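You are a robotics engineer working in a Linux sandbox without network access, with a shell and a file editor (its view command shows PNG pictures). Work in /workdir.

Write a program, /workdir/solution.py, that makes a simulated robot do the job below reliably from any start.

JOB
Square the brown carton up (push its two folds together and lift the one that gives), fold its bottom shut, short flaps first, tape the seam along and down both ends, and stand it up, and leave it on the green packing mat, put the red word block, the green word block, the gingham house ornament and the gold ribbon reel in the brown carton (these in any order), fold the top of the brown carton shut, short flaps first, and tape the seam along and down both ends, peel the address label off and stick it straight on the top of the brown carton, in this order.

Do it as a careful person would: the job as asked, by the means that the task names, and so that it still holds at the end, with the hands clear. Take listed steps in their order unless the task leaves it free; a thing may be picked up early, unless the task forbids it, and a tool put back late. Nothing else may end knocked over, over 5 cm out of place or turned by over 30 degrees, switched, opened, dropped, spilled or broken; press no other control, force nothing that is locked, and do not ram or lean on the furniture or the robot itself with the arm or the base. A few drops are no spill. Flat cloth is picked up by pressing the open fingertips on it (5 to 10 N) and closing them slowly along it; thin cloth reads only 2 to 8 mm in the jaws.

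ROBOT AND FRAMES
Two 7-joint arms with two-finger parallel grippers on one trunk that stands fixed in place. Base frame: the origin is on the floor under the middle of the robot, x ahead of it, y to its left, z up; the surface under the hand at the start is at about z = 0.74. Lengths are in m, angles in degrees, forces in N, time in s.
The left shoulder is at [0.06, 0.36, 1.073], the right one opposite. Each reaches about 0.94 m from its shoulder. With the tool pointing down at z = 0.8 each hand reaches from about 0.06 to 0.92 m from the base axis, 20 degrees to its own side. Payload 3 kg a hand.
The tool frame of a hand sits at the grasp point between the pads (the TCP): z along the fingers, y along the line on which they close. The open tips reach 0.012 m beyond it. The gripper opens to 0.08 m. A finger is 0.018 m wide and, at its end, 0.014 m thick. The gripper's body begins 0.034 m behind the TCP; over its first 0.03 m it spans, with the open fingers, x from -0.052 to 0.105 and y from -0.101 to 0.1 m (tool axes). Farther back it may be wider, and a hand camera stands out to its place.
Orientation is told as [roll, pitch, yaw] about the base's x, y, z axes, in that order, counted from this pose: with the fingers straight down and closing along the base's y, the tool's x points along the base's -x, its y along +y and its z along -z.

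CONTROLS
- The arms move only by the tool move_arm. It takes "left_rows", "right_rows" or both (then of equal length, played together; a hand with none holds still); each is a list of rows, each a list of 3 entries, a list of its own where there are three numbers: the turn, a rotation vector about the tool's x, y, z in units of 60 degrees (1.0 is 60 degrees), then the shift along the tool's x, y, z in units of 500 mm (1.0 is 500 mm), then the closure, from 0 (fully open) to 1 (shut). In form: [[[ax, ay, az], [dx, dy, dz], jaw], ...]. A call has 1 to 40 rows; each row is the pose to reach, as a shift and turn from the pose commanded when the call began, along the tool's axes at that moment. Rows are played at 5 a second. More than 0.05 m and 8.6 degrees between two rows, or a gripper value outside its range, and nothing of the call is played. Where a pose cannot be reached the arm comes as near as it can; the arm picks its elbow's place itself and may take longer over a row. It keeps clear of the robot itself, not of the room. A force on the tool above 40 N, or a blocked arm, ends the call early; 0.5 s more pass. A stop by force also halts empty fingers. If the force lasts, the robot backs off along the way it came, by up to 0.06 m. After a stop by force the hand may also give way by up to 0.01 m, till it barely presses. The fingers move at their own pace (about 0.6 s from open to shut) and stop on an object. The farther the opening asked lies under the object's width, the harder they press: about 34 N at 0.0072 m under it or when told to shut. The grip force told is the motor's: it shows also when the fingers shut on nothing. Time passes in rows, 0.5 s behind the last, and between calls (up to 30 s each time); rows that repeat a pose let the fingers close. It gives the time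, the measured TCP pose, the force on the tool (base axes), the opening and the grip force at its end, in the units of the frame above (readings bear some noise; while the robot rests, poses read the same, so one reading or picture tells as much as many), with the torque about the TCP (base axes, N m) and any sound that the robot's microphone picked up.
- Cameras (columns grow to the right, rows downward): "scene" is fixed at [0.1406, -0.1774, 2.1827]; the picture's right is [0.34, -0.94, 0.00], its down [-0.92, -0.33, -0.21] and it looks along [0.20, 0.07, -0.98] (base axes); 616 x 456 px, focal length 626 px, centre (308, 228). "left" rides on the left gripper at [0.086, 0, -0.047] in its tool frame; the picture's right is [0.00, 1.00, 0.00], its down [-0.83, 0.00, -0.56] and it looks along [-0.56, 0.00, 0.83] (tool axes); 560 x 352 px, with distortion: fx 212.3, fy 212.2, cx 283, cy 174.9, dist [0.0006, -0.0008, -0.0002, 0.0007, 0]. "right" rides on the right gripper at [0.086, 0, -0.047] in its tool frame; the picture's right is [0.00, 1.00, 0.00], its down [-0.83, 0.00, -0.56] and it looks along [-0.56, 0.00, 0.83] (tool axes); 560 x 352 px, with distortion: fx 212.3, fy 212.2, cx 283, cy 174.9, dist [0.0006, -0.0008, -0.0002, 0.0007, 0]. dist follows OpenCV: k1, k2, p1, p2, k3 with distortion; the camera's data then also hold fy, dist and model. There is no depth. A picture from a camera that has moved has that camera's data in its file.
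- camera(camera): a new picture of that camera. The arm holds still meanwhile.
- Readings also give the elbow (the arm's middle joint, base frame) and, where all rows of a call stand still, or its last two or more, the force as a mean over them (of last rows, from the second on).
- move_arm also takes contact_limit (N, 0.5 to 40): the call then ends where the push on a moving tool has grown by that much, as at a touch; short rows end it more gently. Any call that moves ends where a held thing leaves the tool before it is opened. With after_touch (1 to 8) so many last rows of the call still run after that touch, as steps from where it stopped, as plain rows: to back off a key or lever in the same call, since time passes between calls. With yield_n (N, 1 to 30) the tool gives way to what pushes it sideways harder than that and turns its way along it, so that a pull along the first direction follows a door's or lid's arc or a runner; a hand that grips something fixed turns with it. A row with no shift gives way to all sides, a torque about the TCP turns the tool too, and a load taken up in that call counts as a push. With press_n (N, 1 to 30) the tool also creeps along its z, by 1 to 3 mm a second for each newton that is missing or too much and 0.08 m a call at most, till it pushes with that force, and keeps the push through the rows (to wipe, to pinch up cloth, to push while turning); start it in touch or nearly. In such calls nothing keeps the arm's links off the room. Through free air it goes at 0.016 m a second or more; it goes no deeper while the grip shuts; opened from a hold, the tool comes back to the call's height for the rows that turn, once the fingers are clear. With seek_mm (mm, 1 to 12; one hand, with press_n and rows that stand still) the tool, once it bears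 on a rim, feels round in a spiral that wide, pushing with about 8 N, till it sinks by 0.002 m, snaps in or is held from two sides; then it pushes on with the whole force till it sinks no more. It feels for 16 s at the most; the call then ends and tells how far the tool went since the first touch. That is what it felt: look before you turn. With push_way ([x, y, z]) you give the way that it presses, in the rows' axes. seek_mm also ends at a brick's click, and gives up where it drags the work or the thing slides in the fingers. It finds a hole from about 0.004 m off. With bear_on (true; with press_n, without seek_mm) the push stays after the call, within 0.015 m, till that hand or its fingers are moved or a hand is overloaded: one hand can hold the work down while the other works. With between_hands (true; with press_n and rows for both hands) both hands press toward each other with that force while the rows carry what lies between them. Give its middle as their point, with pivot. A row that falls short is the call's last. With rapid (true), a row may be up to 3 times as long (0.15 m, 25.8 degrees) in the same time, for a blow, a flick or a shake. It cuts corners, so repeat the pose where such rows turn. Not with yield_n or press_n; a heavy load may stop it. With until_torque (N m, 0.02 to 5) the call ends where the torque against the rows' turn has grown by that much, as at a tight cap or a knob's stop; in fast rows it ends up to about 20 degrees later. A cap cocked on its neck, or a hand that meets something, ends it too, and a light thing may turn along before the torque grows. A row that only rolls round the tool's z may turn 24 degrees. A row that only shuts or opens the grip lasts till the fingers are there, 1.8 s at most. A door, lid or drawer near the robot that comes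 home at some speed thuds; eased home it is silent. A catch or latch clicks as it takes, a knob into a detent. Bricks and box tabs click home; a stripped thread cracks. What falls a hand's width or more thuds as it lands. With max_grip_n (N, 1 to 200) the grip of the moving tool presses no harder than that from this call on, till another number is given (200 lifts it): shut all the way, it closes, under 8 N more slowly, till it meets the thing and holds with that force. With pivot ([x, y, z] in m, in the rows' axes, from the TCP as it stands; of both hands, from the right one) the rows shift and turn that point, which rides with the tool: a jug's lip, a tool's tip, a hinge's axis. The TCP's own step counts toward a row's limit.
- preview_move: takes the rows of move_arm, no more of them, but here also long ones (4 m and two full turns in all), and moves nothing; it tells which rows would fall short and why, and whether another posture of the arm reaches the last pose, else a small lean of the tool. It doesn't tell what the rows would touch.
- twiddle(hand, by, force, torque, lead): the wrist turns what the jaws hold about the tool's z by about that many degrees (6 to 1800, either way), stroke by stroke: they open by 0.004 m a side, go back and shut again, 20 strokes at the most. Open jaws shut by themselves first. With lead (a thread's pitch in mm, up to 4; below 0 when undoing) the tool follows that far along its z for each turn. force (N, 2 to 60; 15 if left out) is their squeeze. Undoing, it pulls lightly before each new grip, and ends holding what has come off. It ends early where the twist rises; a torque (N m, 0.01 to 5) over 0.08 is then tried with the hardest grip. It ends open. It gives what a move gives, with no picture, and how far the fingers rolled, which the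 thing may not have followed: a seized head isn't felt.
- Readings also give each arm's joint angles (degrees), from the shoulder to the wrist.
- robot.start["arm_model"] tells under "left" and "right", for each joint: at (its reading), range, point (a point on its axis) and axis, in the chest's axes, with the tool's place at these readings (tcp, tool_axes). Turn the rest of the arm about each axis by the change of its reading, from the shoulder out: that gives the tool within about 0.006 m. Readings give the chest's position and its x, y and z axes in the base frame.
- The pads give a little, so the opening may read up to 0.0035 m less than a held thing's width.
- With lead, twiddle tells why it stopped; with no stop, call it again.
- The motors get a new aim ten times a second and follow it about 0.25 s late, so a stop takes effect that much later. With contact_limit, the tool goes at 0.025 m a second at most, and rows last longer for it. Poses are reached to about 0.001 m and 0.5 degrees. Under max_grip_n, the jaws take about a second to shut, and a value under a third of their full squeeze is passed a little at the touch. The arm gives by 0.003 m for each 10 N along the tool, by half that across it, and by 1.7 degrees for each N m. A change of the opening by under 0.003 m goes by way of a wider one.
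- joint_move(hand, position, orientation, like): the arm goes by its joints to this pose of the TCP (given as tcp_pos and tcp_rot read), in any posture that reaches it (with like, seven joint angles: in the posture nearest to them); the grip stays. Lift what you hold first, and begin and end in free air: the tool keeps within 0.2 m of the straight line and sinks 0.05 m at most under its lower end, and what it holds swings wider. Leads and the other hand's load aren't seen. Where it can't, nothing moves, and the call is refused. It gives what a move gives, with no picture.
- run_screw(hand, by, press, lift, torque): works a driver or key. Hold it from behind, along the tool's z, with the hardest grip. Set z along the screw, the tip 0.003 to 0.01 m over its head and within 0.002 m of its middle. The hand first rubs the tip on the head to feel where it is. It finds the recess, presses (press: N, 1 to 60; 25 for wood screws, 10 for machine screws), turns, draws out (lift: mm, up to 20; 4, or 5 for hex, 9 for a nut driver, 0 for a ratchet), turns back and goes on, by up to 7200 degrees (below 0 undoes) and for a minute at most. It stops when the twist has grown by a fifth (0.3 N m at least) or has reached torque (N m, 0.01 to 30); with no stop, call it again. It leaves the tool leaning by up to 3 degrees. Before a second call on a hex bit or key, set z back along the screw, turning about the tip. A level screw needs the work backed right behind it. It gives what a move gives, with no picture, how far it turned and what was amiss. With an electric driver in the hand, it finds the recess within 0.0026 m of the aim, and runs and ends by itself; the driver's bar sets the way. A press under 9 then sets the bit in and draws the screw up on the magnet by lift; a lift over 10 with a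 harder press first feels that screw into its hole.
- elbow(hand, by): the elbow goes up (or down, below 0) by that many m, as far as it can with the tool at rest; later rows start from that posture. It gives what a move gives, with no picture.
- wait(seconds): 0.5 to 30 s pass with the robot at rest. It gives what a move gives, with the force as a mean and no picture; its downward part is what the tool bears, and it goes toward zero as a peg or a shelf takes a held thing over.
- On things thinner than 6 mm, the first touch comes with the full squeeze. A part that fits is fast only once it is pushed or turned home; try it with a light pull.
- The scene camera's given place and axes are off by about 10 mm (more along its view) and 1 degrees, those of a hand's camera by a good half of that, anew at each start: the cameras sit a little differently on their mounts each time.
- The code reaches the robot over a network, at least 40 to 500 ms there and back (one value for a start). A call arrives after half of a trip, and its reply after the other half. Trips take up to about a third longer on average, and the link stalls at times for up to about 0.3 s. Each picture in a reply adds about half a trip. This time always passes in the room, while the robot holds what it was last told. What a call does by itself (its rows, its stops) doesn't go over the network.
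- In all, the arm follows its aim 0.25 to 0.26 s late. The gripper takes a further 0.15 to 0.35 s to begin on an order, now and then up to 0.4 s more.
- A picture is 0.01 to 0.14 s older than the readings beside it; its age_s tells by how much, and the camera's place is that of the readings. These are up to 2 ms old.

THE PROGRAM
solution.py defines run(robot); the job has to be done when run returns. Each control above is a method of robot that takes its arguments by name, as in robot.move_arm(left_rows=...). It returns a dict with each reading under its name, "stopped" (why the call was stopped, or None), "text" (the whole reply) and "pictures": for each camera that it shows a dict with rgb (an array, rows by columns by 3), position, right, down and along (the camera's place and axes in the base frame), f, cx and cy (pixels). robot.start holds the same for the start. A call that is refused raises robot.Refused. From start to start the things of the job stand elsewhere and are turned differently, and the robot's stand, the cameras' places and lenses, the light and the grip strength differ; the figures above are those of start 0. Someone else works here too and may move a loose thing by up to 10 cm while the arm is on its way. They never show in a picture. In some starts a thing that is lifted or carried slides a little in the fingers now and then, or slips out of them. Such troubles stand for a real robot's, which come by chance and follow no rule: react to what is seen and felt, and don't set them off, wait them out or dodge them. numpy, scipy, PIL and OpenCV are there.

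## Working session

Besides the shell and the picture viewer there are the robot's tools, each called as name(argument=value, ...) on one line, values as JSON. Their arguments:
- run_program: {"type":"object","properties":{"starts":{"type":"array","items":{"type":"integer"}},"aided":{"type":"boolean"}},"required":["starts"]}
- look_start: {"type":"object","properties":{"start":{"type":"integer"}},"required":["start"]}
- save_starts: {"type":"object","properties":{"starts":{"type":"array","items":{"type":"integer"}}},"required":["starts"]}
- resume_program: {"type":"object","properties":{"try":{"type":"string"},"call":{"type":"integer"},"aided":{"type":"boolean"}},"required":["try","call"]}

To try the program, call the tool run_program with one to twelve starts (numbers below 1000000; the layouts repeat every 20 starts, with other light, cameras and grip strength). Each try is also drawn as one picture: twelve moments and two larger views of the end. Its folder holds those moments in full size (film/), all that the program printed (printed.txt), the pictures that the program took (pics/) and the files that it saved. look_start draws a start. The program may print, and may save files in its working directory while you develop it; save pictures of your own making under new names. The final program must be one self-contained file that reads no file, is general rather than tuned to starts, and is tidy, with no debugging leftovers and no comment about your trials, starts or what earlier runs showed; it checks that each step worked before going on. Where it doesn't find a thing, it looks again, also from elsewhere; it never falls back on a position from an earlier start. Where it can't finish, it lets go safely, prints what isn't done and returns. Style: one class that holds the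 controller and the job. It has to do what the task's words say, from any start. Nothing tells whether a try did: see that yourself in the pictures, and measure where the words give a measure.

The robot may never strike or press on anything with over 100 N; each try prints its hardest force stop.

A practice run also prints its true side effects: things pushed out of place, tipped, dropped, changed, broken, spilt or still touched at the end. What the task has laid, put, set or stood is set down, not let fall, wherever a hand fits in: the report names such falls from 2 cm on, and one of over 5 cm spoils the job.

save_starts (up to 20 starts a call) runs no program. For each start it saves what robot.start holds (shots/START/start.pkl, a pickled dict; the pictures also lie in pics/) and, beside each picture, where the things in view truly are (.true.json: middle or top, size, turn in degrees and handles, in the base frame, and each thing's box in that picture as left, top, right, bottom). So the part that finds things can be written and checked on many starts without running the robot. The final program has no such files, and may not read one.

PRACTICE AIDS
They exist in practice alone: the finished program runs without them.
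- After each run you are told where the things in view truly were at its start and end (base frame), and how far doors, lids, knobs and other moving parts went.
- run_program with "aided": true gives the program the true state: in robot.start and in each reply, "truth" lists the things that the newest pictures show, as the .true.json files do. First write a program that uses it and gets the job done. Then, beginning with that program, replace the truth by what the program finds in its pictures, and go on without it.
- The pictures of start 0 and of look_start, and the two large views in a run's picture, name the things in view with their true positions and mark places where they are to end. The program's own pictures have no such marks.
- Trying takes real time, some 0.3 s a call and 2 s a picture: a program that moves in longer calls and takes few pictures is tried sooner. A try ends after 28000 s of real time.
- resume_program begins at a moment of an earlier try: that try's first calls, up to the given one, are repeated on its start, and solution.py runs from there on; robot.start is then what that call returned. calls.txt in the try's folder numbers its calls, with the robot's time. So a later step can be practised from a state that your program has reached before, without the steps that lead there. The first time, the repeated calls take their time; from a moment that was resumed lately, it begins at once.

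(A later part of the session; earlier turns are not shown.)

View /workdir/view/a.png

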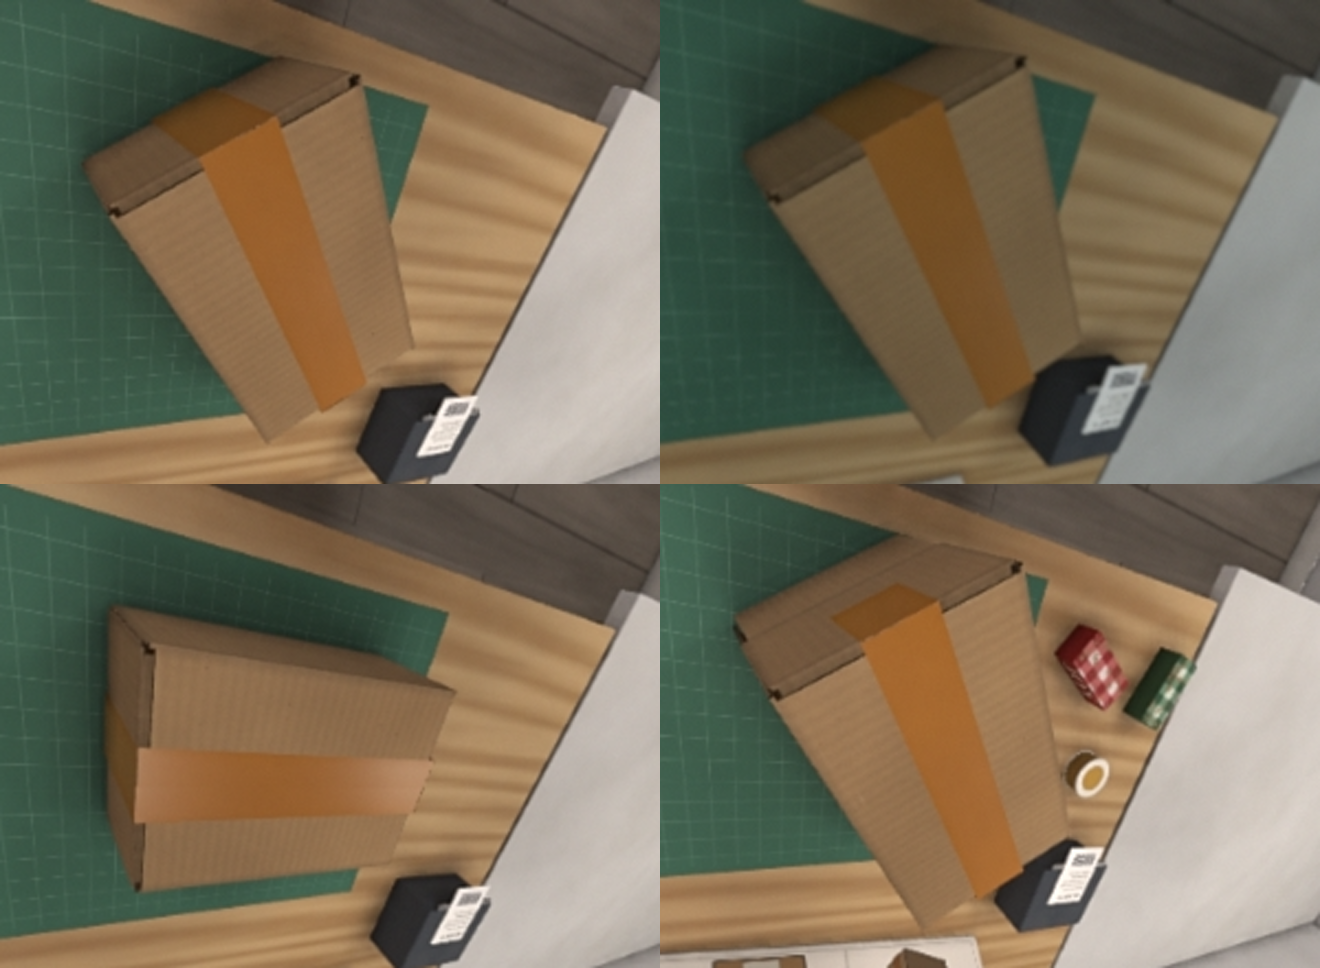

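```bash
cd /workdir && wc -l src/*.py && cat src/p0*.py src/p1*.py
```

```text
  256 src/p0.py
  160 src/p1.py
  287 src/p2.py
  151 src/p3.py
  141 src/p4.py
  167 src/p5.py
  124 src/p6.py
   96 src/p7.py
   95 src/p8.py
    4 src/p9.py
 1481 total
"""Set up a flat carton, pack it, tape it shut and label it, with two arms."""
import contextlib
import itertools

import cv2
import numpy as np
from scipy import ndimage, optimize
from scipy.spatial.transform import Rotation

X, Y, Z = np.eye(3)
HANDS = ('left', 'right')
SIDE = {'left': -1, 'right': 1}
DOWN = np.diag([-1.0, 1.0, -1.0])
TABLE = 0.74

# The hand camera's place in the tool frame, and the axes (right, down, along)
# of the part of its picture that the fingers leave free.
LENS = np.array([0.086, 0.0, -0.047])
LENS_AXES = np.array([[0, 1, 0], [-0.914, 0, -0.407], [-0.407, 0, 0.914]]).T

# The carton: half its length and width over the walls, and its parts.
HALF_L, HALF_W = 0.1125, 0.078
FLAP, BOARD = 0.074, 0.003
LONG_HINGE, SHORT_HINGE = 0.051, 0.047
FLAT_L, FLAT_W, SLOT = 0.37, 0.248, 0.15
FLOOR = TABLE + 0.0075
LYING, UPENDED, UPRIGHT = TABLE + 0.078, TABLE + 0.126, TABLE + 0.0525  # heights of its centre
OPEN_END, SHUT_END = 0.125, 0.0525  # from its centre to an end
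LONG, SHORT = True, False

# Where the hands squeeze its end walls: across and up from their middles, and the hands' pitch and tilts.
PLAIN_HOLD = (0, 0.033, 0, (15, 15))
ROLL_HOLDS = ((-0.028, 0.05, -25, (38, 38)), (0.05, 0.025, 62, (38, 36)), (0.025, 0.053, 60, (38, 27)))

MAT = [(-0.16, -0.2), (0.16, -0.2), (0.16, 0.2), (-0.16, 0.2)]
HOUSE = [(-0.034, -0.025), (0.01, -0.025), (0.034, 0), (0.01, 0.025), (-0.034, 0.025)]
LABEL = [(-0.045, -0.03), (0.045, -0.03), (0.045, 0.03), (-0.045, 0.03)]
LABEL_HEIGHT = TABLE + 0.075

# The tape gun, in its own frame: the origin on the handle, x toward the nose, y toward the roll.
ROLLER = np.array([0.236, -0.0305, 0.0])
GUN_GRIP, GUN_TILT, GUN_HEIGHT = 0.0525, 17, TABLE + 0.029
ROLLER_IN_HAND = np.array([-0.1755, -0.0305, 0.0536])

# Joint angles from which the arms can roll the carton away from the robot or toward it.
ROLL_POSTURES = {90: {'left': [8, 15, 27, 137, 79, 26, -129], 'right': [4, 7, -6, 146, 60, 48, -140]},
                 -90: {'left': [12, 30, 15, 105, 50, 85, -66], 'right': [-3, 28, 0, 106, 33, 103, -86]}}

# The right arm's joint angles for taping, with its elbow out of the left hand's way.
TAPING_POSTURE = [-28, 33, 46, 92, 48, 95, 35]

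# The things to pack: length, width and height.
ITEMS = {
    'red word block': (0.085, 0.04, 0.036),
    'green word block': (0.085, 0.04, 0.036),
    'gingham house ornament': (0.068, 0.05, 0.022),
    'gold ribbon reel': (0.054, 0.054, 0.028),
}

# Where each goes in the carton, in this order. The hand has little room in there, and comes
# with its camera away from the robot (0) or toward it (180). Seen from that side: along, across,
# height over the floor, the thing's roll and yaw, and the hand's pitch.
SLOTS = {
    'red word block': (180, -0.027, 0.003, 0.013, -18, 0, 28),
    'green word block': (0, -0.022, 0.003, 0.014, -10, 14, 24),
    'gingham house ornament': (0, 0.003, 0.003, 0.04, 0, 0, 16),
    'gold ribbon reel': (0, 0.0, 0.003, 0.062, 0, 0, 8),
}

# Each thing as rounded boxes in its own frame:
# x, y, half length, half width, radius, height.
SHAPES = {name: [(0, 0, a / 2, b / 2, 0, c)] for name, (a, b, c) in ITEMS.items()}
SHAPES['gold ribbon reel'] = [(0, 0, 0, 0, 0.027, 0.028)]
SHAPES['label feeder'] = [(0.038, 0, 0.059, 0.06, 0, 0.075), (0, 0, 0.045, 0.03, 0, 0.076)]
SHAPES['tape gun'] = [(0.005, 0, 0.06, 0.012, 0, 0.045), (0.155, -0.02, 0.095, 0.027, 0, 0.058),
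                      (0.12, 0.026, 0, 0, 0.052, 0.058)]
SHAPES['open carton'] = [(0, 0, HALF_L + 0.055, HALF_W, 0, 0.153), (0, 0, HALF_L, HALF_W + 0.055, 0, 0.157)]

# Points on the outside of a hand, in the tool frame, without the fingers.
HAND_HULL = np.array(
    [(x, y, z) for x, z in ((-0.025, -0.036), (0.025, -0.036), (-0.025, -0.1)) for y in np.linspace(-0.102, 0.102, 9)]
    + [(x, y, z) for x, z in ((-0.052, -0.04), (-0.052, -0.08), (0.05, -0.06), (0.075, -0.045),
                              (0.103, -0.035), (0.113, -0.06)) for y in (-0.02, 0.02)])


class Trouble(Exception):
    """A step did not work and the job cannot go on."""


def vec(*parts):
    return np.array(parts, float)


def unit(v):
    return np.asarray(v, float) / np.linalg.norm(v)


def cos(deg):
    return np.cos(np.radians(deg))


def sin(deg):
    return np.sin(np.radians(deg))


def heading(deg):
    return vec(cos(deg), sin(deg), 0)


def bearing(v):
    return np.degrees(np.arctan2(v[1], v[0]))


def wrap(deg, period=360):
    return (deg + period / 2) % period - period / 2


def level(p, z=0.0):
    return vec(p[0], p[1], z)


def turn(axis, deg):
    return Rotation.from_rotvec(unit(axis) * np.radians(deg)).as_matrix()


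def axes(z, x):
    """The tool's axes with the fingers along z and the camera's side toward x."""
    z = unit(z)
    x = unit(x - z * (x @ z))
    return np.column_stack([x, np.cross(z, x), z])


def leaning(inward, tilt, camera=-1):
    """The hand leans back from `inward`; its camera is outside (-1) or inside (1)."""
    return axes(inward * sin(tilt) - Z * cos(tilt), camera * inward)


def tip_edge(R, toward):
    """From the TCP to the edge of the fingertips that lies farthest `toward`."""
    return R @ vec(0.009 * np.clip(8 * (R[:, 0] @ toward), -1, 1), 0, 0.012)


def view_pose(eye, target, right):
    """The tool's pose at which its camera looks from `eye` at `target`."""
    along = unit(target - eye)
    right = unit(right - along * (right @ along))
    camera = np.column_stack([right, np.cross(along, right), along])
    R = Rotation.from_matrix(camera @ LENS_AXES.T).as_matrix()
    return eye - R @ LENS, R


def hand_points(p, R, jaw):
    gap = 0.04 * (1 - jaw)
    fingers = [(x, side * (gap + y), z) for x in (-0.009, 0.009) for side in (-1, 1)
               for y, z in ((0, 0.012), (0.014, 0.012), (0.02, -0.01), (0.026, -0.03))]
    return p + np.vstack([HAND_HULL, fingers]) @ R.T


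def clearance(points, things):
    """The least distance of the points (last axis but one) from the things."""
    least = np.full(points.shape[:-1], 1.0)
    for name, (place, yaw) in things.items():
        a, b = (points - place) @ heading(yaw), (points - place) @ heading(yaw + 90)
        for x, y, half_x, half_y, radius, height in SHAPES[name]:
            dx, dy = abs(a - x) - half_x, abs(b - y) - half_y
            aside = np.hypot(np.maximum(dx, 0), np.maximum(dy, 0)) + np.minimum(np.maximum(dx, dy), 0)
            least = np.minimum(least, np.maximum(aside - radius, points[..., 2] - TABLE - height))
    return least.min(axis=-1)


def ramp(value, low, high):
    return np.clip((value - low) / (high - low), 0, 1)


def blur(image, sigma):
    return cv2.GaussianBlur(image, (0, 0), sigma)


def box(x0, x1, y0, y1):
    return [(x0, y0), (x1, y0), (x1, y1), (x0, y1)]


def ring(radius, x=0.0, y=0.0):
    return [(x + radius * cos(a), y + radius * sin(a)) for a in range(0, 360, 15)]


def along_rims(polygons, spacing):
    """Points spread along the sides of closed polygons, and the sides' direction at each."""
    starts = polygons.reshape(-1, 3)
    sides = np.roll(polygons, -1, axis=-2).reshape(-1, 3) - starts
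    lengths = np.linalg.norm(sides, axis=1)
    counts = np.maximum(np.round(lengths / spacing), 1).astype(int)
    side = np.repeat(np.arange(len(sides)), counts)
    share = (np.arange(len(side)) - (np.cumsum(counts) - counts)[side] + 0.5) / counts[side]
    return starts[side] + sides[side] * share[:, None], (sides / lengths[:, None])[side]


def project(view, points):
    """The picture's columns and rows of the points."""
    local = (points - view['eye']).astype(np.float32) @ view['axes'].astype(np.float32)
    depth = np.maximum(local[..., 2], 0.01)
    return view['cx'] + view['f'] * local[..., 0] / depth, view['cy'] + view['fy'] * local[..., 1] / depth


def sample(view, cue, points, sigma=0.0):
    """One of a view's maps at the points; 0 outside the picture."""
    if (cue, sigma) not in view:
        view[cue, sigma] = blur(view[cue], sigma) if sigma else view[cue]
    columns, rows = (np.atleast_2d(part).astype(np.float32) for part in project(view, points))
    return cv2.remap(view[cue, sigma], columns, rows, cv2.INTER_LINEAR).reshape(points.shape[:-1])


def unhidden(eye, points, faces):
    """Which points none of the rectangular faces hides from the eye."""
    corner, a, b = faces[:, 0], faces[:, 1] - faces[:, 0], faces[:, 3] - faces[:, 0]
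    normal = np.cross(a, b)
    bases = np.linalg.inv(np.stack([a, b, normal / np.linalg.norm(normal, axis=1, keepdims=True)], axis=1))
    near, far = (eye - corner)[:, None] @ bases, (points - corner[:, None]) @ bases
    behind = (near[..., 2] * far[..., 2] < 0) & (abs(far[..., 2]) > 0.004)
    spots = near + (far - near) * near[..., 2:] / (near[..., 2:] - far[..., 2:] + 1e-12)
    return ~(behind & (abs(spots[..., :2] - 0.5) < 0.505).all(axis=2)).any(axis=0)


def reframed(view, source, target):
    """The view as it would be if the camera had moved along with a pose from `source` to `target`."""
    T = target[1] @ source[1].T
    return {**view, 'eye': target[0] + T @ (view['eye'] - source[0]), 'axes': T @ view['axes']}


# A probe is (cue, points, weights): it scores the weighted sum of that map of a view at the points.

def area(cue, points, weight):
    return [(cue, points, np.full(len(points), weight / max(len(points), 1)))]


def contrast(cue, points, outward, gap, weight):
    return area(cue, points - gap * outward, weight) + area(cue, points + gap * outward, -weight)


def edges(view, points, ways, weight):
    (u0, v0), (u1, v1) = project(view, points), project(view, points + 0.002 * ways)
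    angle = 2 * np.arctan2(u1 - u0, v0 - v1)
    weight /= max(len(points), 1)
    return [('edge cos', points, weight * np.cos(angle)), ('edge sin', points, weight * np.sin(angle))]


def outline(view, place, yaw, shape, top, spacing, foot=None):
    """Points on a prism's outline, its direction there and the way out of it.

    Given a `foot`, the sides that face the camera count as part of the prism.
    """
    points, ways = along_rims(np.array([level(p, top) for p in shape]) @ turn(Z, yaw).T + level(place), spacing)
    outward = np.cross(ways, Z)
    if foot is not None:
        points[((view['eye'] - points) * outward).sum(axis=1) > 0, 2] = foot
    return points, ways, outward
class Packer:
    """The controller of the two arms, and the job."""

    def __init__(self, robot):
        self.robot = robot
        self.read = dict(robot.start)
        self.aim = {hand: self.pose(hand) for hand in HANDS}
        self.jaw = {hand: 0.0 for hand in HANDS}
        self.sounds = ''
        self.mount = {hand: np.zeros(6) for hand in HANDS}
        self.things = {}
        self.mat = self.carried = None
        # The tape gun: where it came from, its readings in free air, and how far it has slid and slewed.
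        self.gun_home = self.gun_weight = self.gun_width = None
        self.gun_slide = self.gun_sag = 0.0
        # The carton: its centre, the way of its length (from the left hand to the right), the angles by
        # which the flaps of the working end are folded in, and the distance of the other end.
        self.centre = self.u = None
        self.flaps = {(long, hand): 0 for long in (LONG, SHORT) for hand in HANDS}
        self.depth = OPEN_END

    # ------------------------------------------------------------ controller

    def call(self, control, **args):
        reply = getattr(self.robot, control)(**args)
        self.read.update(reply)
        self.sounds += ' '.join(line for line in reply['text'].split('\n') if 'heard' in line)
        return reply

    def pose(self, hand):
        R = Rotation.from_euler('xyz', self.read[hand + '_tcp_rot'], degrees=True).as_matrix()
        return vec(*self.read[hand + '_tcp_pos']), R @ DOWN

    def force(self, hand):
        """The mean force on the tool over the still rows that ended the last call."""
        return vec(*self.read[hand + '_mean force'])

    def move(self, left=None, right=None, speed=0.22, spin=40, still=0, **options):
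        """Takes the hands through waypoints (position, axes[, jaw]), both in step."""
        paths = {hand: [path] if isinstance(path, tuple) else list(path)
                 for hand, path in zip(HANDS, (left, right)) if path is not None}
        rows = {hand: [] for hand in paths}
        last = {hand: (*self.aim[hand], self.jaw[hand]) for hand in paths}
        for points in zip(*paths.values()):
            goal = {hand: (*point, last[hand][2])[:3] for hand, point in zip(paths, points)}
            twist = {h: Rotation.from_matrix(last[h][1].T @ goal[h][1]).as_rotvec() for h in paths}
            seconds = max(max(np.linalg.norm(goal[h][0] - last[h][0]) / speed,
                              np.degrees(np.linalg.norm(twist[h])) / spin) for h in paths)
            count = max(1, int(np.ceil(5 * seconds - 1e-6)))
            for hand in paths:
                (p, R, _), (q, _, jaw) = last[hand], goal[hand]
                rows[hand] += [(p + (q - p) * k, R @ Rotation.from_rotvec(twist[hand] * k).as_matrix(), jaw)
                               for k in np.arange(1, count + 1) / count]
            last = goal
        for hand in paths:
            rows[hand] += rows[hand][-1:] * still
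        total = len(rows[hand])
        for part in np.array_split(np.arange(total), -(-total // 40)):
            reply = self.play({hand: [rows[hand][i] for i in part] for hand in paths}, options)
            if reply['stopped']:
                break
        return reply

    def play(self, rows, options):
        args = {}
        for hand, poses in rows.items():
            p0, R0 = self.aim[hand]
            args[hand + '_rows'] = [
                [(Rotation.from_matrix(R0.T @ R).as_rotvec(degrees=True) / 60).tolist(),
                 (R0.T @ (p - p0) / 0.5).tolist(), float(jaw)] for p, R, jaw in poses]
        reply = self.call('move_arm', **args, **options)
        short = 'out of reach' in reply['text']
        for hand, poses in rows.items():
            self.aim[hand], self.jaw[hand] = poses[-1][:2], poses[-1][2]
            if reply['stopped'] or short or 'press_n' in options:
                p, R = self.pose(hand)
                give = R.T @ vec(*reply[hand + '_contact_force']) * vec(0.00015, 0.00015, 0.0003)
                self.aim[hand] = p - R @ give, R
        if short:
            raise Trouble('a pose is out of reach')
        if reply['stopped'] and 'contact_limit' not in options:
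            raise Trouble('a move was stopped: ' + reply['stopped'])
        return reply

    def move_one(self, hand, path, **options):
        return self.move(**{hand: path}, **options)

    def move_both(self, place, steps, **options):
        """Takes each hand through place(hand, *step) for all steps."""
        return self.move(*([place(hand, *step) for step in steps] for hand in HANDS), **options)

    def shifted(self, hand, by):
        p, R = self.aim[hand]
        return p + by, R

    def grip(self, hand, jaw, **options):
        self.move_one(hand, (*self.aim[hand], jaw), still=2, **options)
        return self.read[hand + '_grip_width']

    def joint_move(self, hand, pose, like=None):
        """Goes by the joints into the posture nearest to `like`; tells whether there is a way."""
        p, R = pose[:2]
        rpy = Rotation.from_matrix(R @ DOWN).as_euler('xyz', degrees=True)
        if like is None:
            azimuth = bearing(p - 0.21 * R[:, 2] - vec(0.06, -0.36 * SIDE[hand], 0))
            yaw = wrap(bearing(-R[:, 0]) - 50 * SIDE[hand]) + 50 * SIDE[hand]
            like = [SIDE[hand] * azimuth, 15, 0, 125, 0, 50, SIDE[hand] * (azimuth - yaw)]
        try:
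            reply = self.call('joint_move', hand=hand, position=p.tolist(), orientation=rpy.tolist(),
                              like=[float(q) for q in like])
        except self.robot.Refused:
            return False
        self.aim[hand] = self.pose(hand) if reply['stopped'] else (p, R)
        if reply['stopped']:
            raise Trouble('a move was stopped: ' + reply['stopped'])
        return True

    def swing(self, hand, pose, like=None):
        """Goes through free air to a pose, by a detour if there is no direct way."""
        start, goal = self.aim[hand][0], pose[0]
        halfway = level((start + goal) / 2, max(start[2], goal[2], self.free_height()) + 0.06)
        for detour in (None, (halfway, DOWN), (halfway - SIDE[hand] * 0.12 * Y + 0.06 * Z, DOWN)):
            if (not detour or self.joint_move(hand, detour)) and self.joint_move(hand, pose, like):
                return
        raise Trouble('the %s arm finds no way' % hand)

    def free_height(self):
        """The height at which a hand passes over all that is on the table."""
        return (TABLE + 0.05 if self.centre is None else self.centre[2]) + 0.185

    def rise(self, *hands):
        """Lifts the hands to the free height, draws each to its own side and opens the empty ones."""
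        paths = {}
        for hand in hands:
            p, R = self.aim[hand]
            p = level(p, max(p[2], self.free_height()))
            paths[hand] = [(p, R), (p - SIDE[hand] * 0.05 * Y, R, float(self.jaw[hand] == 1))]
        self.move(**paths)

    def hover(self, place, step, postures=None):
        """Swings both hands to over place(hand, *step), well apart, and takes them there."""
        goal = {hand: place(hand, *step) for hand in HANDS}
        over = {hand: (level(p, max(p[2], self.free_height())), R, jaw) for hand, (p, R, jaw) in goal.items()}
        for hand in sorted(HANDS, key=lambda h: SIDE[h] * (goal[h][0] - self.aim[h][0])[1]):
            p, R, _ = over[hand]
            self.swing(hand, (p - SIDE[hand] * 0.06 * Y, R), postures and postures[hand])
        self.move(**{hand: [over[hand], goal[hand]] for hand in HANDS})

    def lower(self, place, steps):
        """Takes both hands down beside the carton, feeling for anything in the way."""
        if self.move_both(place, steps, contact_limit=9)['stopped']:
            raise Trouble('something is in the way of the hands')

    def rest_pose(self, hand):
        return vec(0.45, self.mat[1] + (0.42 if hand == 'left' else -0.36), 1.08), DOWN

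    def park(self, hand):
        if np.linalg.norm(self.aim[hand][0] - self.rest_pose(hand)[0]) > 0.01:
            self.swing(hand, self.rest_pose(hand))
```

```bash
cd /workdir && cat src/p5*.py
```

```text
    # ---------------------------------------------------------------- taping

    @staticmethod
    def gun_grasp(place, yaw):
        """The right hand's pose on the handle of the gun as it lies."""
        return level(place + heading(yaw) * GUN_GRIP, GUN_HEIGHT), leaning(heading(yaw), GUN_TILT)

    def gun_pose(self, along, up, lean, across=0.0):
        """The right hand's pose with the roller's axle at this place over the carton's top.

        The gun travels along u, handle first; `lean` is its slope from the upright.
        """
        nose, side = -Z * cos(lean) - self.u * sin(lean), np.cross(Z, self.u)
        gun = np.column_stack([nose, np.cross(side, nose), side])
        roller = self.centre + self.u * along + side * across + Z * (LONG_HINGE + BOARD / 2 + up)
        return roller - gun @ (ROLLER - X * (GUN_GRIP - self.gun_slide)), gun @ leaning(X, GUN_TILT - self.gun_sag)

    def holder_pose(self, along, angle=90, up=0.0):
        """The left hand's pose with a fingertip on each long flap, the flaps folded in by `angle`.

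        The fingers stand aslant across the seam, so that the hand can lean away from the other arm.
        """
        w = np.cross(Z, self.u)
        finger = w * (HALF_W - BOARD / 2 - 0.058 * sin(angle)) + self.u * (0.02 if along > 0 else 0)
        tilt = np.interp(angle, [50, 85], [18, 30]) if along > 0 else 20
        R = leaning(unit(np.cross(Z, finger)) * np.sign(along), tilt, -np.sign(along))
        tips = self.centre + self.u * along + Z * (LONG_HINGE + BOARD / 2 + 0.058 * cos(angle) + up)
        return tips - tip_edge(R, -Z), R, max(1 - np.linalg.norm(finger) / 0.04, 0)

    def has_gun(self):
        return self.jaw['right'] == 1 and 0.012 < self.read['right_grip_width'] < 0.046

    def take_gun(self):
        """Comes down behind the handle and slides up to it, till its tail rests against the hand."""
        self.park('left')
        self.find('tape gun', self.things['tape gun'][0])
        p, R = self.gun_grasp(*self.things['tape gun'])
        self.swing('right', (p + 0.25 * Z, R))
        self.move(right=(p + 0.13 * Z, R, 0.0))
        p, R = self.follow('tape gun', 'right', (p, R))
        ahead = heading(self.things['tape gun'][1])
        self.move(right=(p - 0.016 * ahead + 0.05 * Z, R, 0.3), speed=0.15)
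        if self.move(right=(p - 0.016 * ahead, R), contact_limit=6)['stopped']:
            raise Trouble('something is in the way of the hand')
        self.move(right=(p + 0.002 * ahead, R), speed=0.02)
        self.grip('right', 1.0, max_grip_n=200)
        if not self.has_gun():
            raise Trouble('the tape gun is not in the hand')
        self.gun_home = self.gun_home or self.things['tape gun']
        self.gun_slide = self.gun_sag = 0.0
        self.move(right=(p + 0.16 * Z, R), speed=0.035)
        self.move(right=(p + 0.33 * Z, R), speed=0.1)

    def return_gun(self, aside=False):
        """Lays the gun down where it was taken from, or for the time being farther from the mat."""
        place, yaw = self.gun_home
        if aside:
            place = vec(place[0], min(place[1] - 0.03, self.mat[1] - 0.37), 0)
        p, R = self.gun_grasp(place - self.gun_slide * heading(yaw), yaw)
        self.move(right=(p + 0.33 * Z, R))
        self.swing('right', self.aim['right'])
        self.move(right=(p + 0.16 * Z, R), speed=0.1)
        self.move(right=(p + 0.03 * Z, R), speed=0.035)
        if not self.has_gun():
            raise Trouble('the tape gun has slipped out of the hand')
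        self.move(right=(p, R), speed=0.02)
        self.grip('right', 0.3)
        self.things['tape gun'], self.gun_home = (place, yaw), self.gun_home if aside else None
        self.move(right=(p + 0.07 * Z, R), speed=0.1)
        self.rise('right')

    def hold_down(self, along):
        self.move(left=self.holder_pose(along, 90, -0.001), speed=0.03)
        self.move(left=self.aim['left'], still=7, press_n=15, bear_on=True,
                  push_way=(self.aim['left'][1].T @ -Z).tolist())

    def run_roller(self, pose, normal, gain, offset, stations, push):
        """Presses the roller on a face and rolls it through the stations; returns the last offset.

        pose(station, offset) is the hand's pose, with the offset counted along the face's normal.
        Where the handle prises a weak grip open, the hand turns against it and so wedges it tighter;
        the gun then slews in the fingers by a fifth of that angle.
        """
        def felt():
            prised = (self.read['right_grip_width'] - self.gun_width) / 0.0004
            prised *= prised > 2.5
            return prised, (5.5 if prised else push) - (self.force('right') - self.gun_weight) @ normal

        self.move(right=pose(stations[0], offset), speed=0.05, spin=15, still=3)
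        first, twist, self.sounds = offset, 0.0, ''
        for station in stations:
            for _ in range(30):
                if not self.has_gun():
                    raise Trouble('the tape gun has slipped out of the hand')
                prised, lack = felt()
                self.gun_sag = max(self.gun_sag, 0.2 * prised)
                offset -= np.clip(lack * gain, -0.002, 0.002) / (3 if prised else 1)
                p, R = pose(station, offset)
                way = -np.sign(np.cross(R[:, 2], R @ ROLLER_IN_HAND) @ normal)
                twist = np.clip(twist + way * np.clip(2 * lack, -1, 4), -prised - 4, prised + 4) if prised else 0
                if abs(first - offset) > 0.04 or abs(twist) > 42:
                    self.move(right=pose(station, first), speed=0.03, spin=15)
                    raise Trouble('the tape roller does not press on the carton')
                self.move(right=(p, R @ turn(Z, twist)), speed=0.03, spin=15, still=4)
                if felt()[1] < 1:
                    break
        if len(stations) > 1 and 'rip' not in self.sounds:
            raise Trouble('the tape does not run')
        return offset

    def tape_seam(self):
        """Tapes up one end, along the seam and down the other, with the left hand holding the flaps."""
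        u, w = self.u, np.cross(Z, self.u)
        p, R, jaw = self.holder_pose(0.072, 44, 0.045)
        self.swing('left', (p - 0.17 * w + 0.03 * Z, R))
        self.move(right=[self.gun_pose(0.1, 0.09, 35), self.gun_pose(-0.155, 0.12, 30)])
        self.swing('right', self.aim['right'], TAPING_POSTURE)
        self.move(right=[self.gun_pose(-0.16, 0.02, 12), self.gun_pose(-0.15, -0.02, 3)], still=8)
        self.gun_weight, self.gun_width = self.force('right'), self.read['right_grip_width']

        self.move(left=[(p - 0.07 * w, R, jaw), (p, R), self.holder_pose(0.072, 44, 0.012)], speed=0.12)
        self.move(left=[self.holder_pose(0.072, angle) for angle in range(44, 90, 7)], speed=0.02)
        self.hold_down(0.072)

        self.move(right=self.gun_pose(-0.145, -0.047, 3), speed=0.1)
        out = self.run_roller(lambda up, out: self.gun_pose(-out, up, 3), -u, 0.001, 0.134,
                              np.linspace(-0.047, -0.008, 5), 5.5)
        self.move(right=[self.gun_pose(-out, -0.008, 3), self.gun_pose(-0.135, -0.008, 3),
                         self.gun_pose(-0.135, 0.033, 3), self.gun_pose(-0.106, 0.033, 3)], speed=0.05, spin=15)

        def on_top(along, up):
            return self.gun_pose(along, up, np.interp(along, [-0.106, -0.05, -0.01, 0.1], [3, -22, -22, 55]))
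        self.gun_slide = self.run_roller(on_top, Z, 0.0003, 0.031, [-0.106], 7) - 0.009
        up = self.run_roller(on_top, Z, 0.0003, 0.009, np.linspace(-0.106, -0.01, 9), 7)
        self.move(left=self.holder_pose(0.072, 90, 0.02), speed=0.04)
        p, R, _ = self.holder_pose(0.072, 90, 0.05)
        self.move(left=[(p, R), (p - 0.2 * w + 0.05 * Z, R)], speed=0.15)
        self.run_roller(on_top, Z, 0.0003, up, np.linspace(-0.01, 0.106, 13), 7)

        p, R, jaw = self.holder_pose(-0.05, 90, 0.06)
        self.move(left=[(p - 0.15 * w + 0.05 * Z, R, jaw), (p, R), self.holder_pose(-0.05, 90, 0.012)], speed=0.15)
        self.hold_down(-0.05)
        self.move(right=[self.gun_pose(0.106, 0.026, 55), self.gun_pose(0.138, 0.024, 65),
                         self.gun_pose(0.138, -0.011, 72)], speed=0.05, spin=15)
        self.run_roller(lambda up, out: self.gun_pose(out, up, 72), u, 0.0004, 0.135,
                        np.linspace(-0.011, -0.049, 5), 6)
        self.move(right=self.shifted('right', 0.11 * u + 0.012 * Z), speed=0.05)
        self.move(right=self.gun_pose(0.22, 0.1, 50, 0.05), speed=0.1)
        self.move(left=self.holder_pose(-0.05, 90, 0.03), speed=0.05)
        self.rise('left')

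    def shows_tape(self, views):
        """Whether the seam has the tape's colour; gloss may wash it out in some of the views."""
        seam = self.centre + SHUT_END * Z + np.outer(np.linspace(-0.1, 0.1, 9), self.u)
        strips = seam + np.outer([0, -0.05, 0.05], np.cross(Z, self.u))[:, None]
        shades = np.array([sample(view, 'orange', strips, 1.5) for view in views])
        return ((shades[:, 0] - shades[:, 1:].max(axis=1)).max(axis=0) > 0.15).mean() > 0.6

    def tape(self):
        self.take_gun()
        self.tape_seam()
        self.park('left')
        self.return_gun()
        self.flaps.update({(LONG, hand): 90 for hand in HANDS})
        views = self.find_carton()
        if not (self.shows_tape(views) or self.shows_tape(views + self.look_at(self.centre + 0.05 * Z, 1))):
            raise Trouble('the seam is not taped')
```

```bash
cd /workdir && cat src/p2*.py
```

```text
    # ---------------------------------------------------------------- seeing

    def picture(self, hand):
        """A view of a hand's camera: its place and maps of the cues by which things are found."""
        shot = self.call('camera', camera=hand)['pictures'][hand]
        lens = np.array([[shot['f'], 0, shot['cx']], [0, shot['fy'], shot['cy']], [0, 0, 1]])
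        rgb = cv2.undistort(shot['rgb'], lens, vec(*shot['dist']))
        log = np.log(blur(rgb.astype(np.float32), 0.6) + 6)
        red, yellow, light = log[..., 0] - log[..., 1], log[..., 1] - log[..., 2], log[..., 1]
        wood = (abs(red - 0.25) < 0.2) & (abs(yellow - 0.34) < 0.16)
        if wood.any():
            red, yellow, light = (part - np.median(part[wood]) for part in (red, yellow, light))
        across, down = (cv2.Sobel(log, cv2.CV_32F, k, 1 - k) / 8 for k in (1, 0))
        xx, yy, xy = ((a * b).sum(axis=2) for a, b in ((across, across), (down, down), (across, down)))
        pale = ramp(yellow, -0.06, -0.18)
        maps = {
            'green': ramp(red, -0.12, -0.5) * ramp(yellow - red, -0.02, 0.12),
            'red': ramp(red, 0.08, 0.55) * ramp(yellow, 0.02, -0.12),
            'pale': pale * ramp(red, -0.55, -0.35),
            'foreign': np.maximum(pale, ramp(red, -0.12, -0.4)),
            'white': pale * ramp(light, -0.15, 0.3) * ramp(red, -0.5, -0.35) * ramp(red, 0.15, 0),
            'orange': red + yellow,
            'dark': ramp(light, -0.2, -0.8),
            'bright': ramp(light, -1.1, 0.5),
            'busy': ramp(np.sqrt(np.maximum(blur(light ** 2, 3) - blur(light, 3) ** 2, 0)), 0.08, 0.2),
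            'edge cos': (xx - yy) / (xx + yy + 0.004),
            'edge sin': 2 * xy / (xx + yy + 0.004),
        }
        rows, columns = np.indices(light.shape)
        aside = abs(columns - shot['cx'])
        fingers = (rows > 228) & (aside > 45) & (aside < 130 + rows - 228) | (rows > 325)
        view = {cue: np.where(fingers & (self.jaw[hand] == 0), 0, image).astype(np.float32)
                for cue, image in {**maps, 'seen': 1}.items()}
        view.update({key: shot[key] for key in ('f', 'fy', 'cx', 'cy')}, hand=hand,
                    given=(vec(*shot['position']), np.column_stack([shot[k] for k in ('right', 'down', 'along')])))
        return self.mounted(view, self.mount[hand])

    @staticmethod
    def mounted(view, error):
        """The view with its camera's given place corrected by a shift and a turn."""
        eye, camera = view['given']
        view.update(eye=eye + camera @ error[:3], axes=camera @ Rotation.from_rotvec(error[3:]).as_matrix())
        return view

    @staticmethod
    def rate(views, model, place, yaw, step, shifts=np.zeros((1, 3))):
        """How well the model matches the views, for each shift of its place."""
        total, count = np.zeros((2, len(shifts)))
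        for view in views:
            seen = sample(view, 'seen', level(place, TABLE + 0.04) + shifts, 12) ** 4
            count += seen
            sigma = round(max(0.6, 0.55 * step * view['f'] / np.linalg.norm(view['eye'] - level(place, TABLE))), 1)
            for cue, points, weights in model(view, place, yaw, max(step, 0.002)):
                if len(points):
                    total += seen * (sample(view, cue, points + shifts[:, None], sigma) @ weights)
        return total / np.maximum(count, 1)

    def fit(self, views, model, place, yaw, reach, swing, radius, step=0.006):
        """Searches place and yaw, from coarse to fine; returns them with the score of the match."""
        while True:
            count, notch = int(np.ceil(reach / step)), np.degrees(step / radius)
            shifts = np.array([(x, y, 0) for x in range(-count, count + 1) for y in range(-count, count + 1)]) * step
            yaws = yaw + notch * np.arange(-np.ceil(swing / notch), np.ceil(swing / notch) + 1)
            scores = np.array([self.rate(views, model, place, angle, step, shifts) for angle in yaws])
            k, j = np.unravel_index(scores.argmax(), scores.shape)
            place, yaw = place + shifts[j], wrap(yaws[k])
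            if step < 0.0008:
                return place, yaw, scores[k, j]
            reach, swing, step = 1.3 * step, min(swing, 1.3 * notch), step / 3

    @staticmethod
    def mat_model(view, place, yaw, gap):
        points, _, outward = outline(view, place, yaw, MAT, TABLE, 0.02)
        return contrast('green', points, outward, gap, 1)

    @staticmethod
    def flat_model(view, place, yaw, gap):
        shape = box(-FLAT_L / 2, FLAT_L / 2, -FLAT_W / 2, FLAT_W / 2)
        points, ways, outward = outline(view, place, yaw, shape, TABLE + 0.007, 0.02)
        u, v = heading(yaw), heading(yaw + 90)
        slots = level(place + u * (SLOT - FLAT_L / 2), TABLE + 0.01) + np.outer(np.r_[-12:-5, 6:13] * 0.0097, v)
        return (edges(view, points, ways, 1) + contrast('foreign', points, outward, gap, -0.5)
                + area('foreign', points - 0.03 * outward, -1) + edges(view, slots, v, 0.3)
                + area('dark', slots, 0.4) + area('dark', np.vstack([slots + 0.012 * u, slots - 0.012 * u]), -0.4))

    @staticmethod
    def item_model(name):
        length, width, height = ITEMS[name]
        shape = (ring(0.027) if 'reel' in name else HOUSE if 'house' in name
                 else box(-length / 2, length / 2, -width / 2, width / 2))

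        def model(view, place, yaw, gap):
            top = TABLE + height
            points, ways, outward = outline(view, place, yaw, shape, top, 0.006, TABLE if 'block' in name else None)
            inner = outline(view, place, yaw, np.array(shape) * 0.5, top, 0.008)[0]
            probes = edges(view, points, ways, 0.5)
            if 'block' in name:
                colour, other = ('red', 'green') if 'red' in name else ('green', 'red')
                light, dark = (level(place, top) + 0.0125 * np.array(squares) @ turn(Z, yaw).T for squares in (
                    [(x, 0, 0) for x in (-2, 0, 2)], [(x, y, 0) for x in (-3, -1, 1, 3) for y in (-1, 1)]))
                return (probes + contrast(colour, points, outward, gap, 0.8) + area(colour, dark, 0.5)
                        + area(colour, light, -0.5) + area(other, dark, -1.5)
                        + area('bright', light, 1.5) + area('bright', dark, -1.5))
            probes += contrast('pale', points, outward, gap, 1)
            if 'reel' in name:
                return probes + area('white', points - 0.0045 * outward, 0.7) + area('foreign', inner, -1)
            return (probes + area('red', inner, -1.5) + area('green', inner, -1)
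                    + area('busy', inner, 0.5) + area('pale', inner, 0.4))
        return model

    @staticmethod
    def gun_model(view, place, yaw, gap):
        probes = []
        for shape, top, foot in ((box(-0.048, 0.073, -0.01, 0.01), 0.042, TABLE + 0.016),
                                 (ring(0.036, 0.13, 0.026), 0.054, None)):
            points, _, outward = outline(view, place, yaw, shape, TABLE + top, 0.006, foot)
            probes += contrast('red', points, outward, gap, 0.5)
        return probes

    @staticmethod
    def label_model(view, place, yaw, gap):
        """The label on its feeder; the yaw runs from its free end to the feeder."""
        points, ways, outward = outline(view, place, yaw, LABEL, LABEL_HEIGHT, 0.006)
        feeder = outline(view, place, yaw, box(0, 0.085, -0.045, 0.045), LABEL_HEIGHT, 0.015)[0][:-6]
        return contrast('white', points, outward, gap, 1) + edges(view, points, ways, 0.4) + area('dark', feeder, 0.5)

    def carton_faces(self, flaps):
        """The corners of the carton's walls and flaps, in its own frame, its working end up."""
        faces = []
        for (long, hand), angle in flaps.items():
            inward, along = -SIDE[hand] * (Y if long else X), (X if long else Y)
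            half, out, hinge = (HALF_L, HALF_W, LONG_HINGE) if long else (HALF_W, HALF_L, SHORT_HINGE)
            foot, middle = (Z * z - inward * (out - BOARD / 2) for z in (-self.depth, hinge))
            tip = middle + FLAP * (Z * cos(angle) + inward * sin(angle))
            for a, b, reach in ((foot, middle, half - 0.001), (middle, tip, half - (0.003 if long else 0.006))):
                faces.append([a - along * reach, a + along * reach, b + along * reach, b - along * reach])
        if self.depth == SHUT_END:
            faces.append([(x, y, -self.depth) for x, y in box(-HALF_L, HALF_L, -HALF_W, HALF_W)])
        return np.array(faces) @ turn(X, -90 if self.centre[2] == LYING else 0).T + Z * self.centre[2]

    def carton_model(self, flaps):
        shape = self.carton_faces(flaps)

        def model(view, place, yaw, gap):
            faces = shape @ turn(Z, yaw).T + level(place)
            points, ways = along_rims(faces, 0.01)
            inner = along_rims(0.8 * faces + 0.2 * faces.mean(axis=1, keepdims=True), 0.02)[0]
            free = unhidden(view['eye'], points, faces)
            inner = inner[unhidden(view['eye'], inner, faces)]
            return edges(view, points[free], ways[free], free.sum() / 250) + area('foreign', inner, -0.7)
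        return model

    def calibrate(self, views, middle, yaw):
        """Finds how the cameras really sit, from the mat's rim where the flat carton leaves it free."""
        rim, _, outward = outline(None, np.zeros(3), 0, MAT, TABLE, 0.004)
        local = abs((self.mat + rim - middle) @ turn(Z, yaw))
        free = (local[:, 0] > FLAT_L / 2 + 0.015) | (local[:, 1] > FLAT_W / 2 + 0.015)
        steps = np.arange(-0.016, 0.0161, 0.0005)
        marks = []
        for view in views:
            strips = (self.mat + rim)[:, None] + steps[:, None] * outward[:, None]
            green = sample(view, 'green', strips)
            good = (free & (green[:, :6].min(axis=1) > 0.6) & (green[:, -6:].max(axis=1) < 0.2)
                    & (sample(view, 'seen', strips).min(axis=1) > 0.99) & (abs(np.diff(green)).sum(axis=1) < 1.3))
            found = self.mat + rim + outward * (steps[0] + 0.0005 * (green.sum(axis=1, keepdims=True) - 0.5))
            marks.append((view, (found[good] - view['eye']) @ view['axes'], good))

        def misses(x):
            parts = [x[:12] * np.tile([0.1] * 3 + [0.05] * 3, 2)]
            for view, rays, good in marks:
                self.mounted(view, x[:6] if view['hand'] == 'left' else x[6:12])
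                rays = rays @ view['axes'].T
                spots = view['eye'] + rays * (TABLE - view['eye'][2]) / rays[:, 2:]
                off = (spots - level(x[12:14])) @ turn(Z, np.degrees(x[14])) - rim[good]
                parts.append((off * outward[good]).sum(axis=1) - x[15])
            return np.concatenate(parts)

        x = np.r_[self.mount['left'], self.mount['right'], self.mat[:2], 0, 0]
        for scale in (0.003, 0.0005):
            x = optimize.least_squares(misses, x, loss='cauchy', f_scale=scale, x_scale=0.01).x
        self.mount, self.mat = {'left': x[:6], 'right': x[6:12]}, level(x[12:14])
        return np.median(abs(misses(x)))


    def look(self, hand, eye, target):
        self.swing(hand, view_pose(eye, target, Y))
        return self.picture(hand)

    def survey(self):
        """Looks over the table with both hands, calibrates their cameras and finds all things."""
        def around(hand, yaw, x, y, z):
            out = -SIDE[hand] * Y
            return view_pose(self.mat + X * x + out * y + Z * (TABLE + z),
                             self.mat + X * 0.02 + out * (y - 0.11) + Z * TABLE, heading(90 + SIDE[hand] * yaw))

        for hand, y in zip(HANDS, (0.09, -0.37)):
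            self.swing(hand, view_pose(vec(0.42, y, 1.2), vec(0.51, 0.85 * y - 0.02, TABLE), Y))
        views = [self.picture(hand) for hand in HANDS]
        self.mat, _, score = self.fit(views, self.mat_model, vec(0.52, -0.16, 0), 0, 0.16, 0, 0.2, 0.01)
        if score < 0.08:
            raise Trouble('the packing mat is not seen')
        flat = self.fit(views, self.flat_model, self.mat, 0, 0.18, 180, 0.2, 0.01)[:2]
        for step in ((70, -0.02, 0.27, 0.36), (0, -0.12, 0.19, 0.34), (-70, 0.04, 0.2, 0.38)):
            self.move_both(around, [step])
            views += [self.picture(hand) for hand in HANDS]
        if min(self.calibrate(views, *flat) for _ in range(2)) > 0.001:
            raise Trouble('the views of the packing mat do not agree')
        for hand in HANDS:
            self.park(hand)
        self.find('tape gun', self.mat + vec(-0.04, -0.34, 0), views[1::6])
        for name in ('label feeder', *ITEMS):
            self.find(name, self.mat + vec(0.1, 0.32, 0), views[0::2])

    def match(self, name, views, near, reach):
        """Notes where a thing is near a place, if the views show it there; tells whether they do."""
        least = {'tape gun': 0.45, 'label feeder': 0.95}.get(name, 1.1)
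        if name == 'tape gun':
            place, yaw, score = self.fit(views, self.gun_model, near, 0, reach, 70, 0.12)
        elif name == 'label feeder':
            place, yaw, score = self.fit(views, self.label_model, near, 0, reach, 70, 0.05)
        else:
            swing = 0 if 'reel' in name else 180 if 'house' in name else 90
            place, yaw, score = self.fit(views, self.item_model(name), near, 0, reach, swing, 0.04)
        if score > least:
            self.things[name] = place, yaw
        return score > least

    def find(self, name, near, views=()):
        """Finds a thing in the given views, else from over `near`, else from places around it."""
        if views and self.match(name, views, near, 0.26):
            return
        hand = 'right' if name == 'tape gun' else 'left'
        for x, y in ((0, 0), (-0.1, 0.06), (0.1, -0.06), (-0.1, -0.14), (0.1, 0.1), (0, -0.3)):
            target = level(near + vec(x + 0.07 * (hand == 'right'), -y * SIDE[hand], 0), TABLE)
            eye = vec(np.clip(target[0] - 0.03, 0.33, 0.55), np.clip(target[1] + 0.3 * SIDE[hand], -0.38, 0.38)
                      - 0.3 * SIDE[hand], max(TABLE + 0.32, self.free_height() + 0.06))
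            if self.match(name, [self.look(hand, eye, target)], level(target), 0.2):
                return
        raise Trouble('the %s is not seen' % name)

    def follow(self, name, hand, pose):
        """Looks once more from where the hand is, and moves a pose along with the thing."""
        place, yaw = self.things[name]
        if self.match(name, [self.picture(hand)], place, 0.12):
            twist = 0 if 'reel' in name else wrap(self.things[name][1] - yaw, 180)
            if np.linalg.norm(self.things[name][0] - place) < 0.012 and abs(twist) < 8:
                T = turn(Z, twist)
                return (self.things[name][0] + T @ (pose[0] - place), T @ pose[1], *pose[2:])
        raise Trouble('the %s is not where it was' % name)

    def look_at(self, target, attempt=0):
        """Views of a place from the free hands; each further attempt is from elsewhere."""
        back, aside, up = ((0.12, 0.17, 0.25), (0.02, 0.2, 0.3), (0.16, 0.14, 0.32))[attempt]
        return [self.look(hand, target + vec(-back, -SIDE[hand] * aside, up), target)
                for hand in HANDS if self.jaw[hand] < 1]

    def find_flat(self):
        for attempt in range(3):
            views = self.look_at(level(self.mat, TABLE + 0.08), attempt)
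            middle, yaw, score = self.fit(views, self.flat_model, self.mat, 0, 0.2, 180, 0.2, 0.01)
            if score > 0.75:
                return middle, yaw
        raise Trouble('the flat carton is not seen')

    def fit_carton(self, views, reach, swing, spans):
        """The carton's place, yaw and flap angles that match the views best, and their score."""
        flaps = dict(self.flaps)
        place, yaw, score = self.fit(views, self.carton_model(flaps), level(self.centre), bearing(self.u),
                                     reach, swing, 0.13)
        for step in (0.004, 0.002):
            for flap, expected in self.flaps.items():
                angles = expected + np.arange(-spans[flap[0]], spans[flap[0]] + 1, step * 750)
                flaps[flap] = max(angles[(angles > -70) & (angles < 100)], key=lambda angle: self.rate(
                    views, self.carton_model({**flaps, flap: angle}), place, yaw, step)[0] - 0.0003 * abs(angle - expected))
            place, yaw, score = self.fit(views, self.carton_model(flaps), place, yaw, 2 * step, 400 * step, 0.13, step)
        return score, place, yaw, flaps

    def find_carton(self, long=0, short=0, views=()):
        """Finds the carton, with its long and short flaps within these angles of where they should be."""
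        for attempt in range(len(views) > 0, 3):
            views = [*views, *self.look_at(self.centre + 0.05 * Z, attempt)]
            score, place, yaw, flaps = max((self.fit_carton(views, reach, swing, {LONG: long, SHORT: short})
                                            for reach, swing in ((0.012, 5), (0.12, 25))), key=lambda fit: fit[0])
            if score > 0.3:
                self.centre, self.u, self.flaps = level(place, self.centre[2]), heading(yaw), flaps
                return views
        raise Trouble('the carton is not seen as it should be')
```

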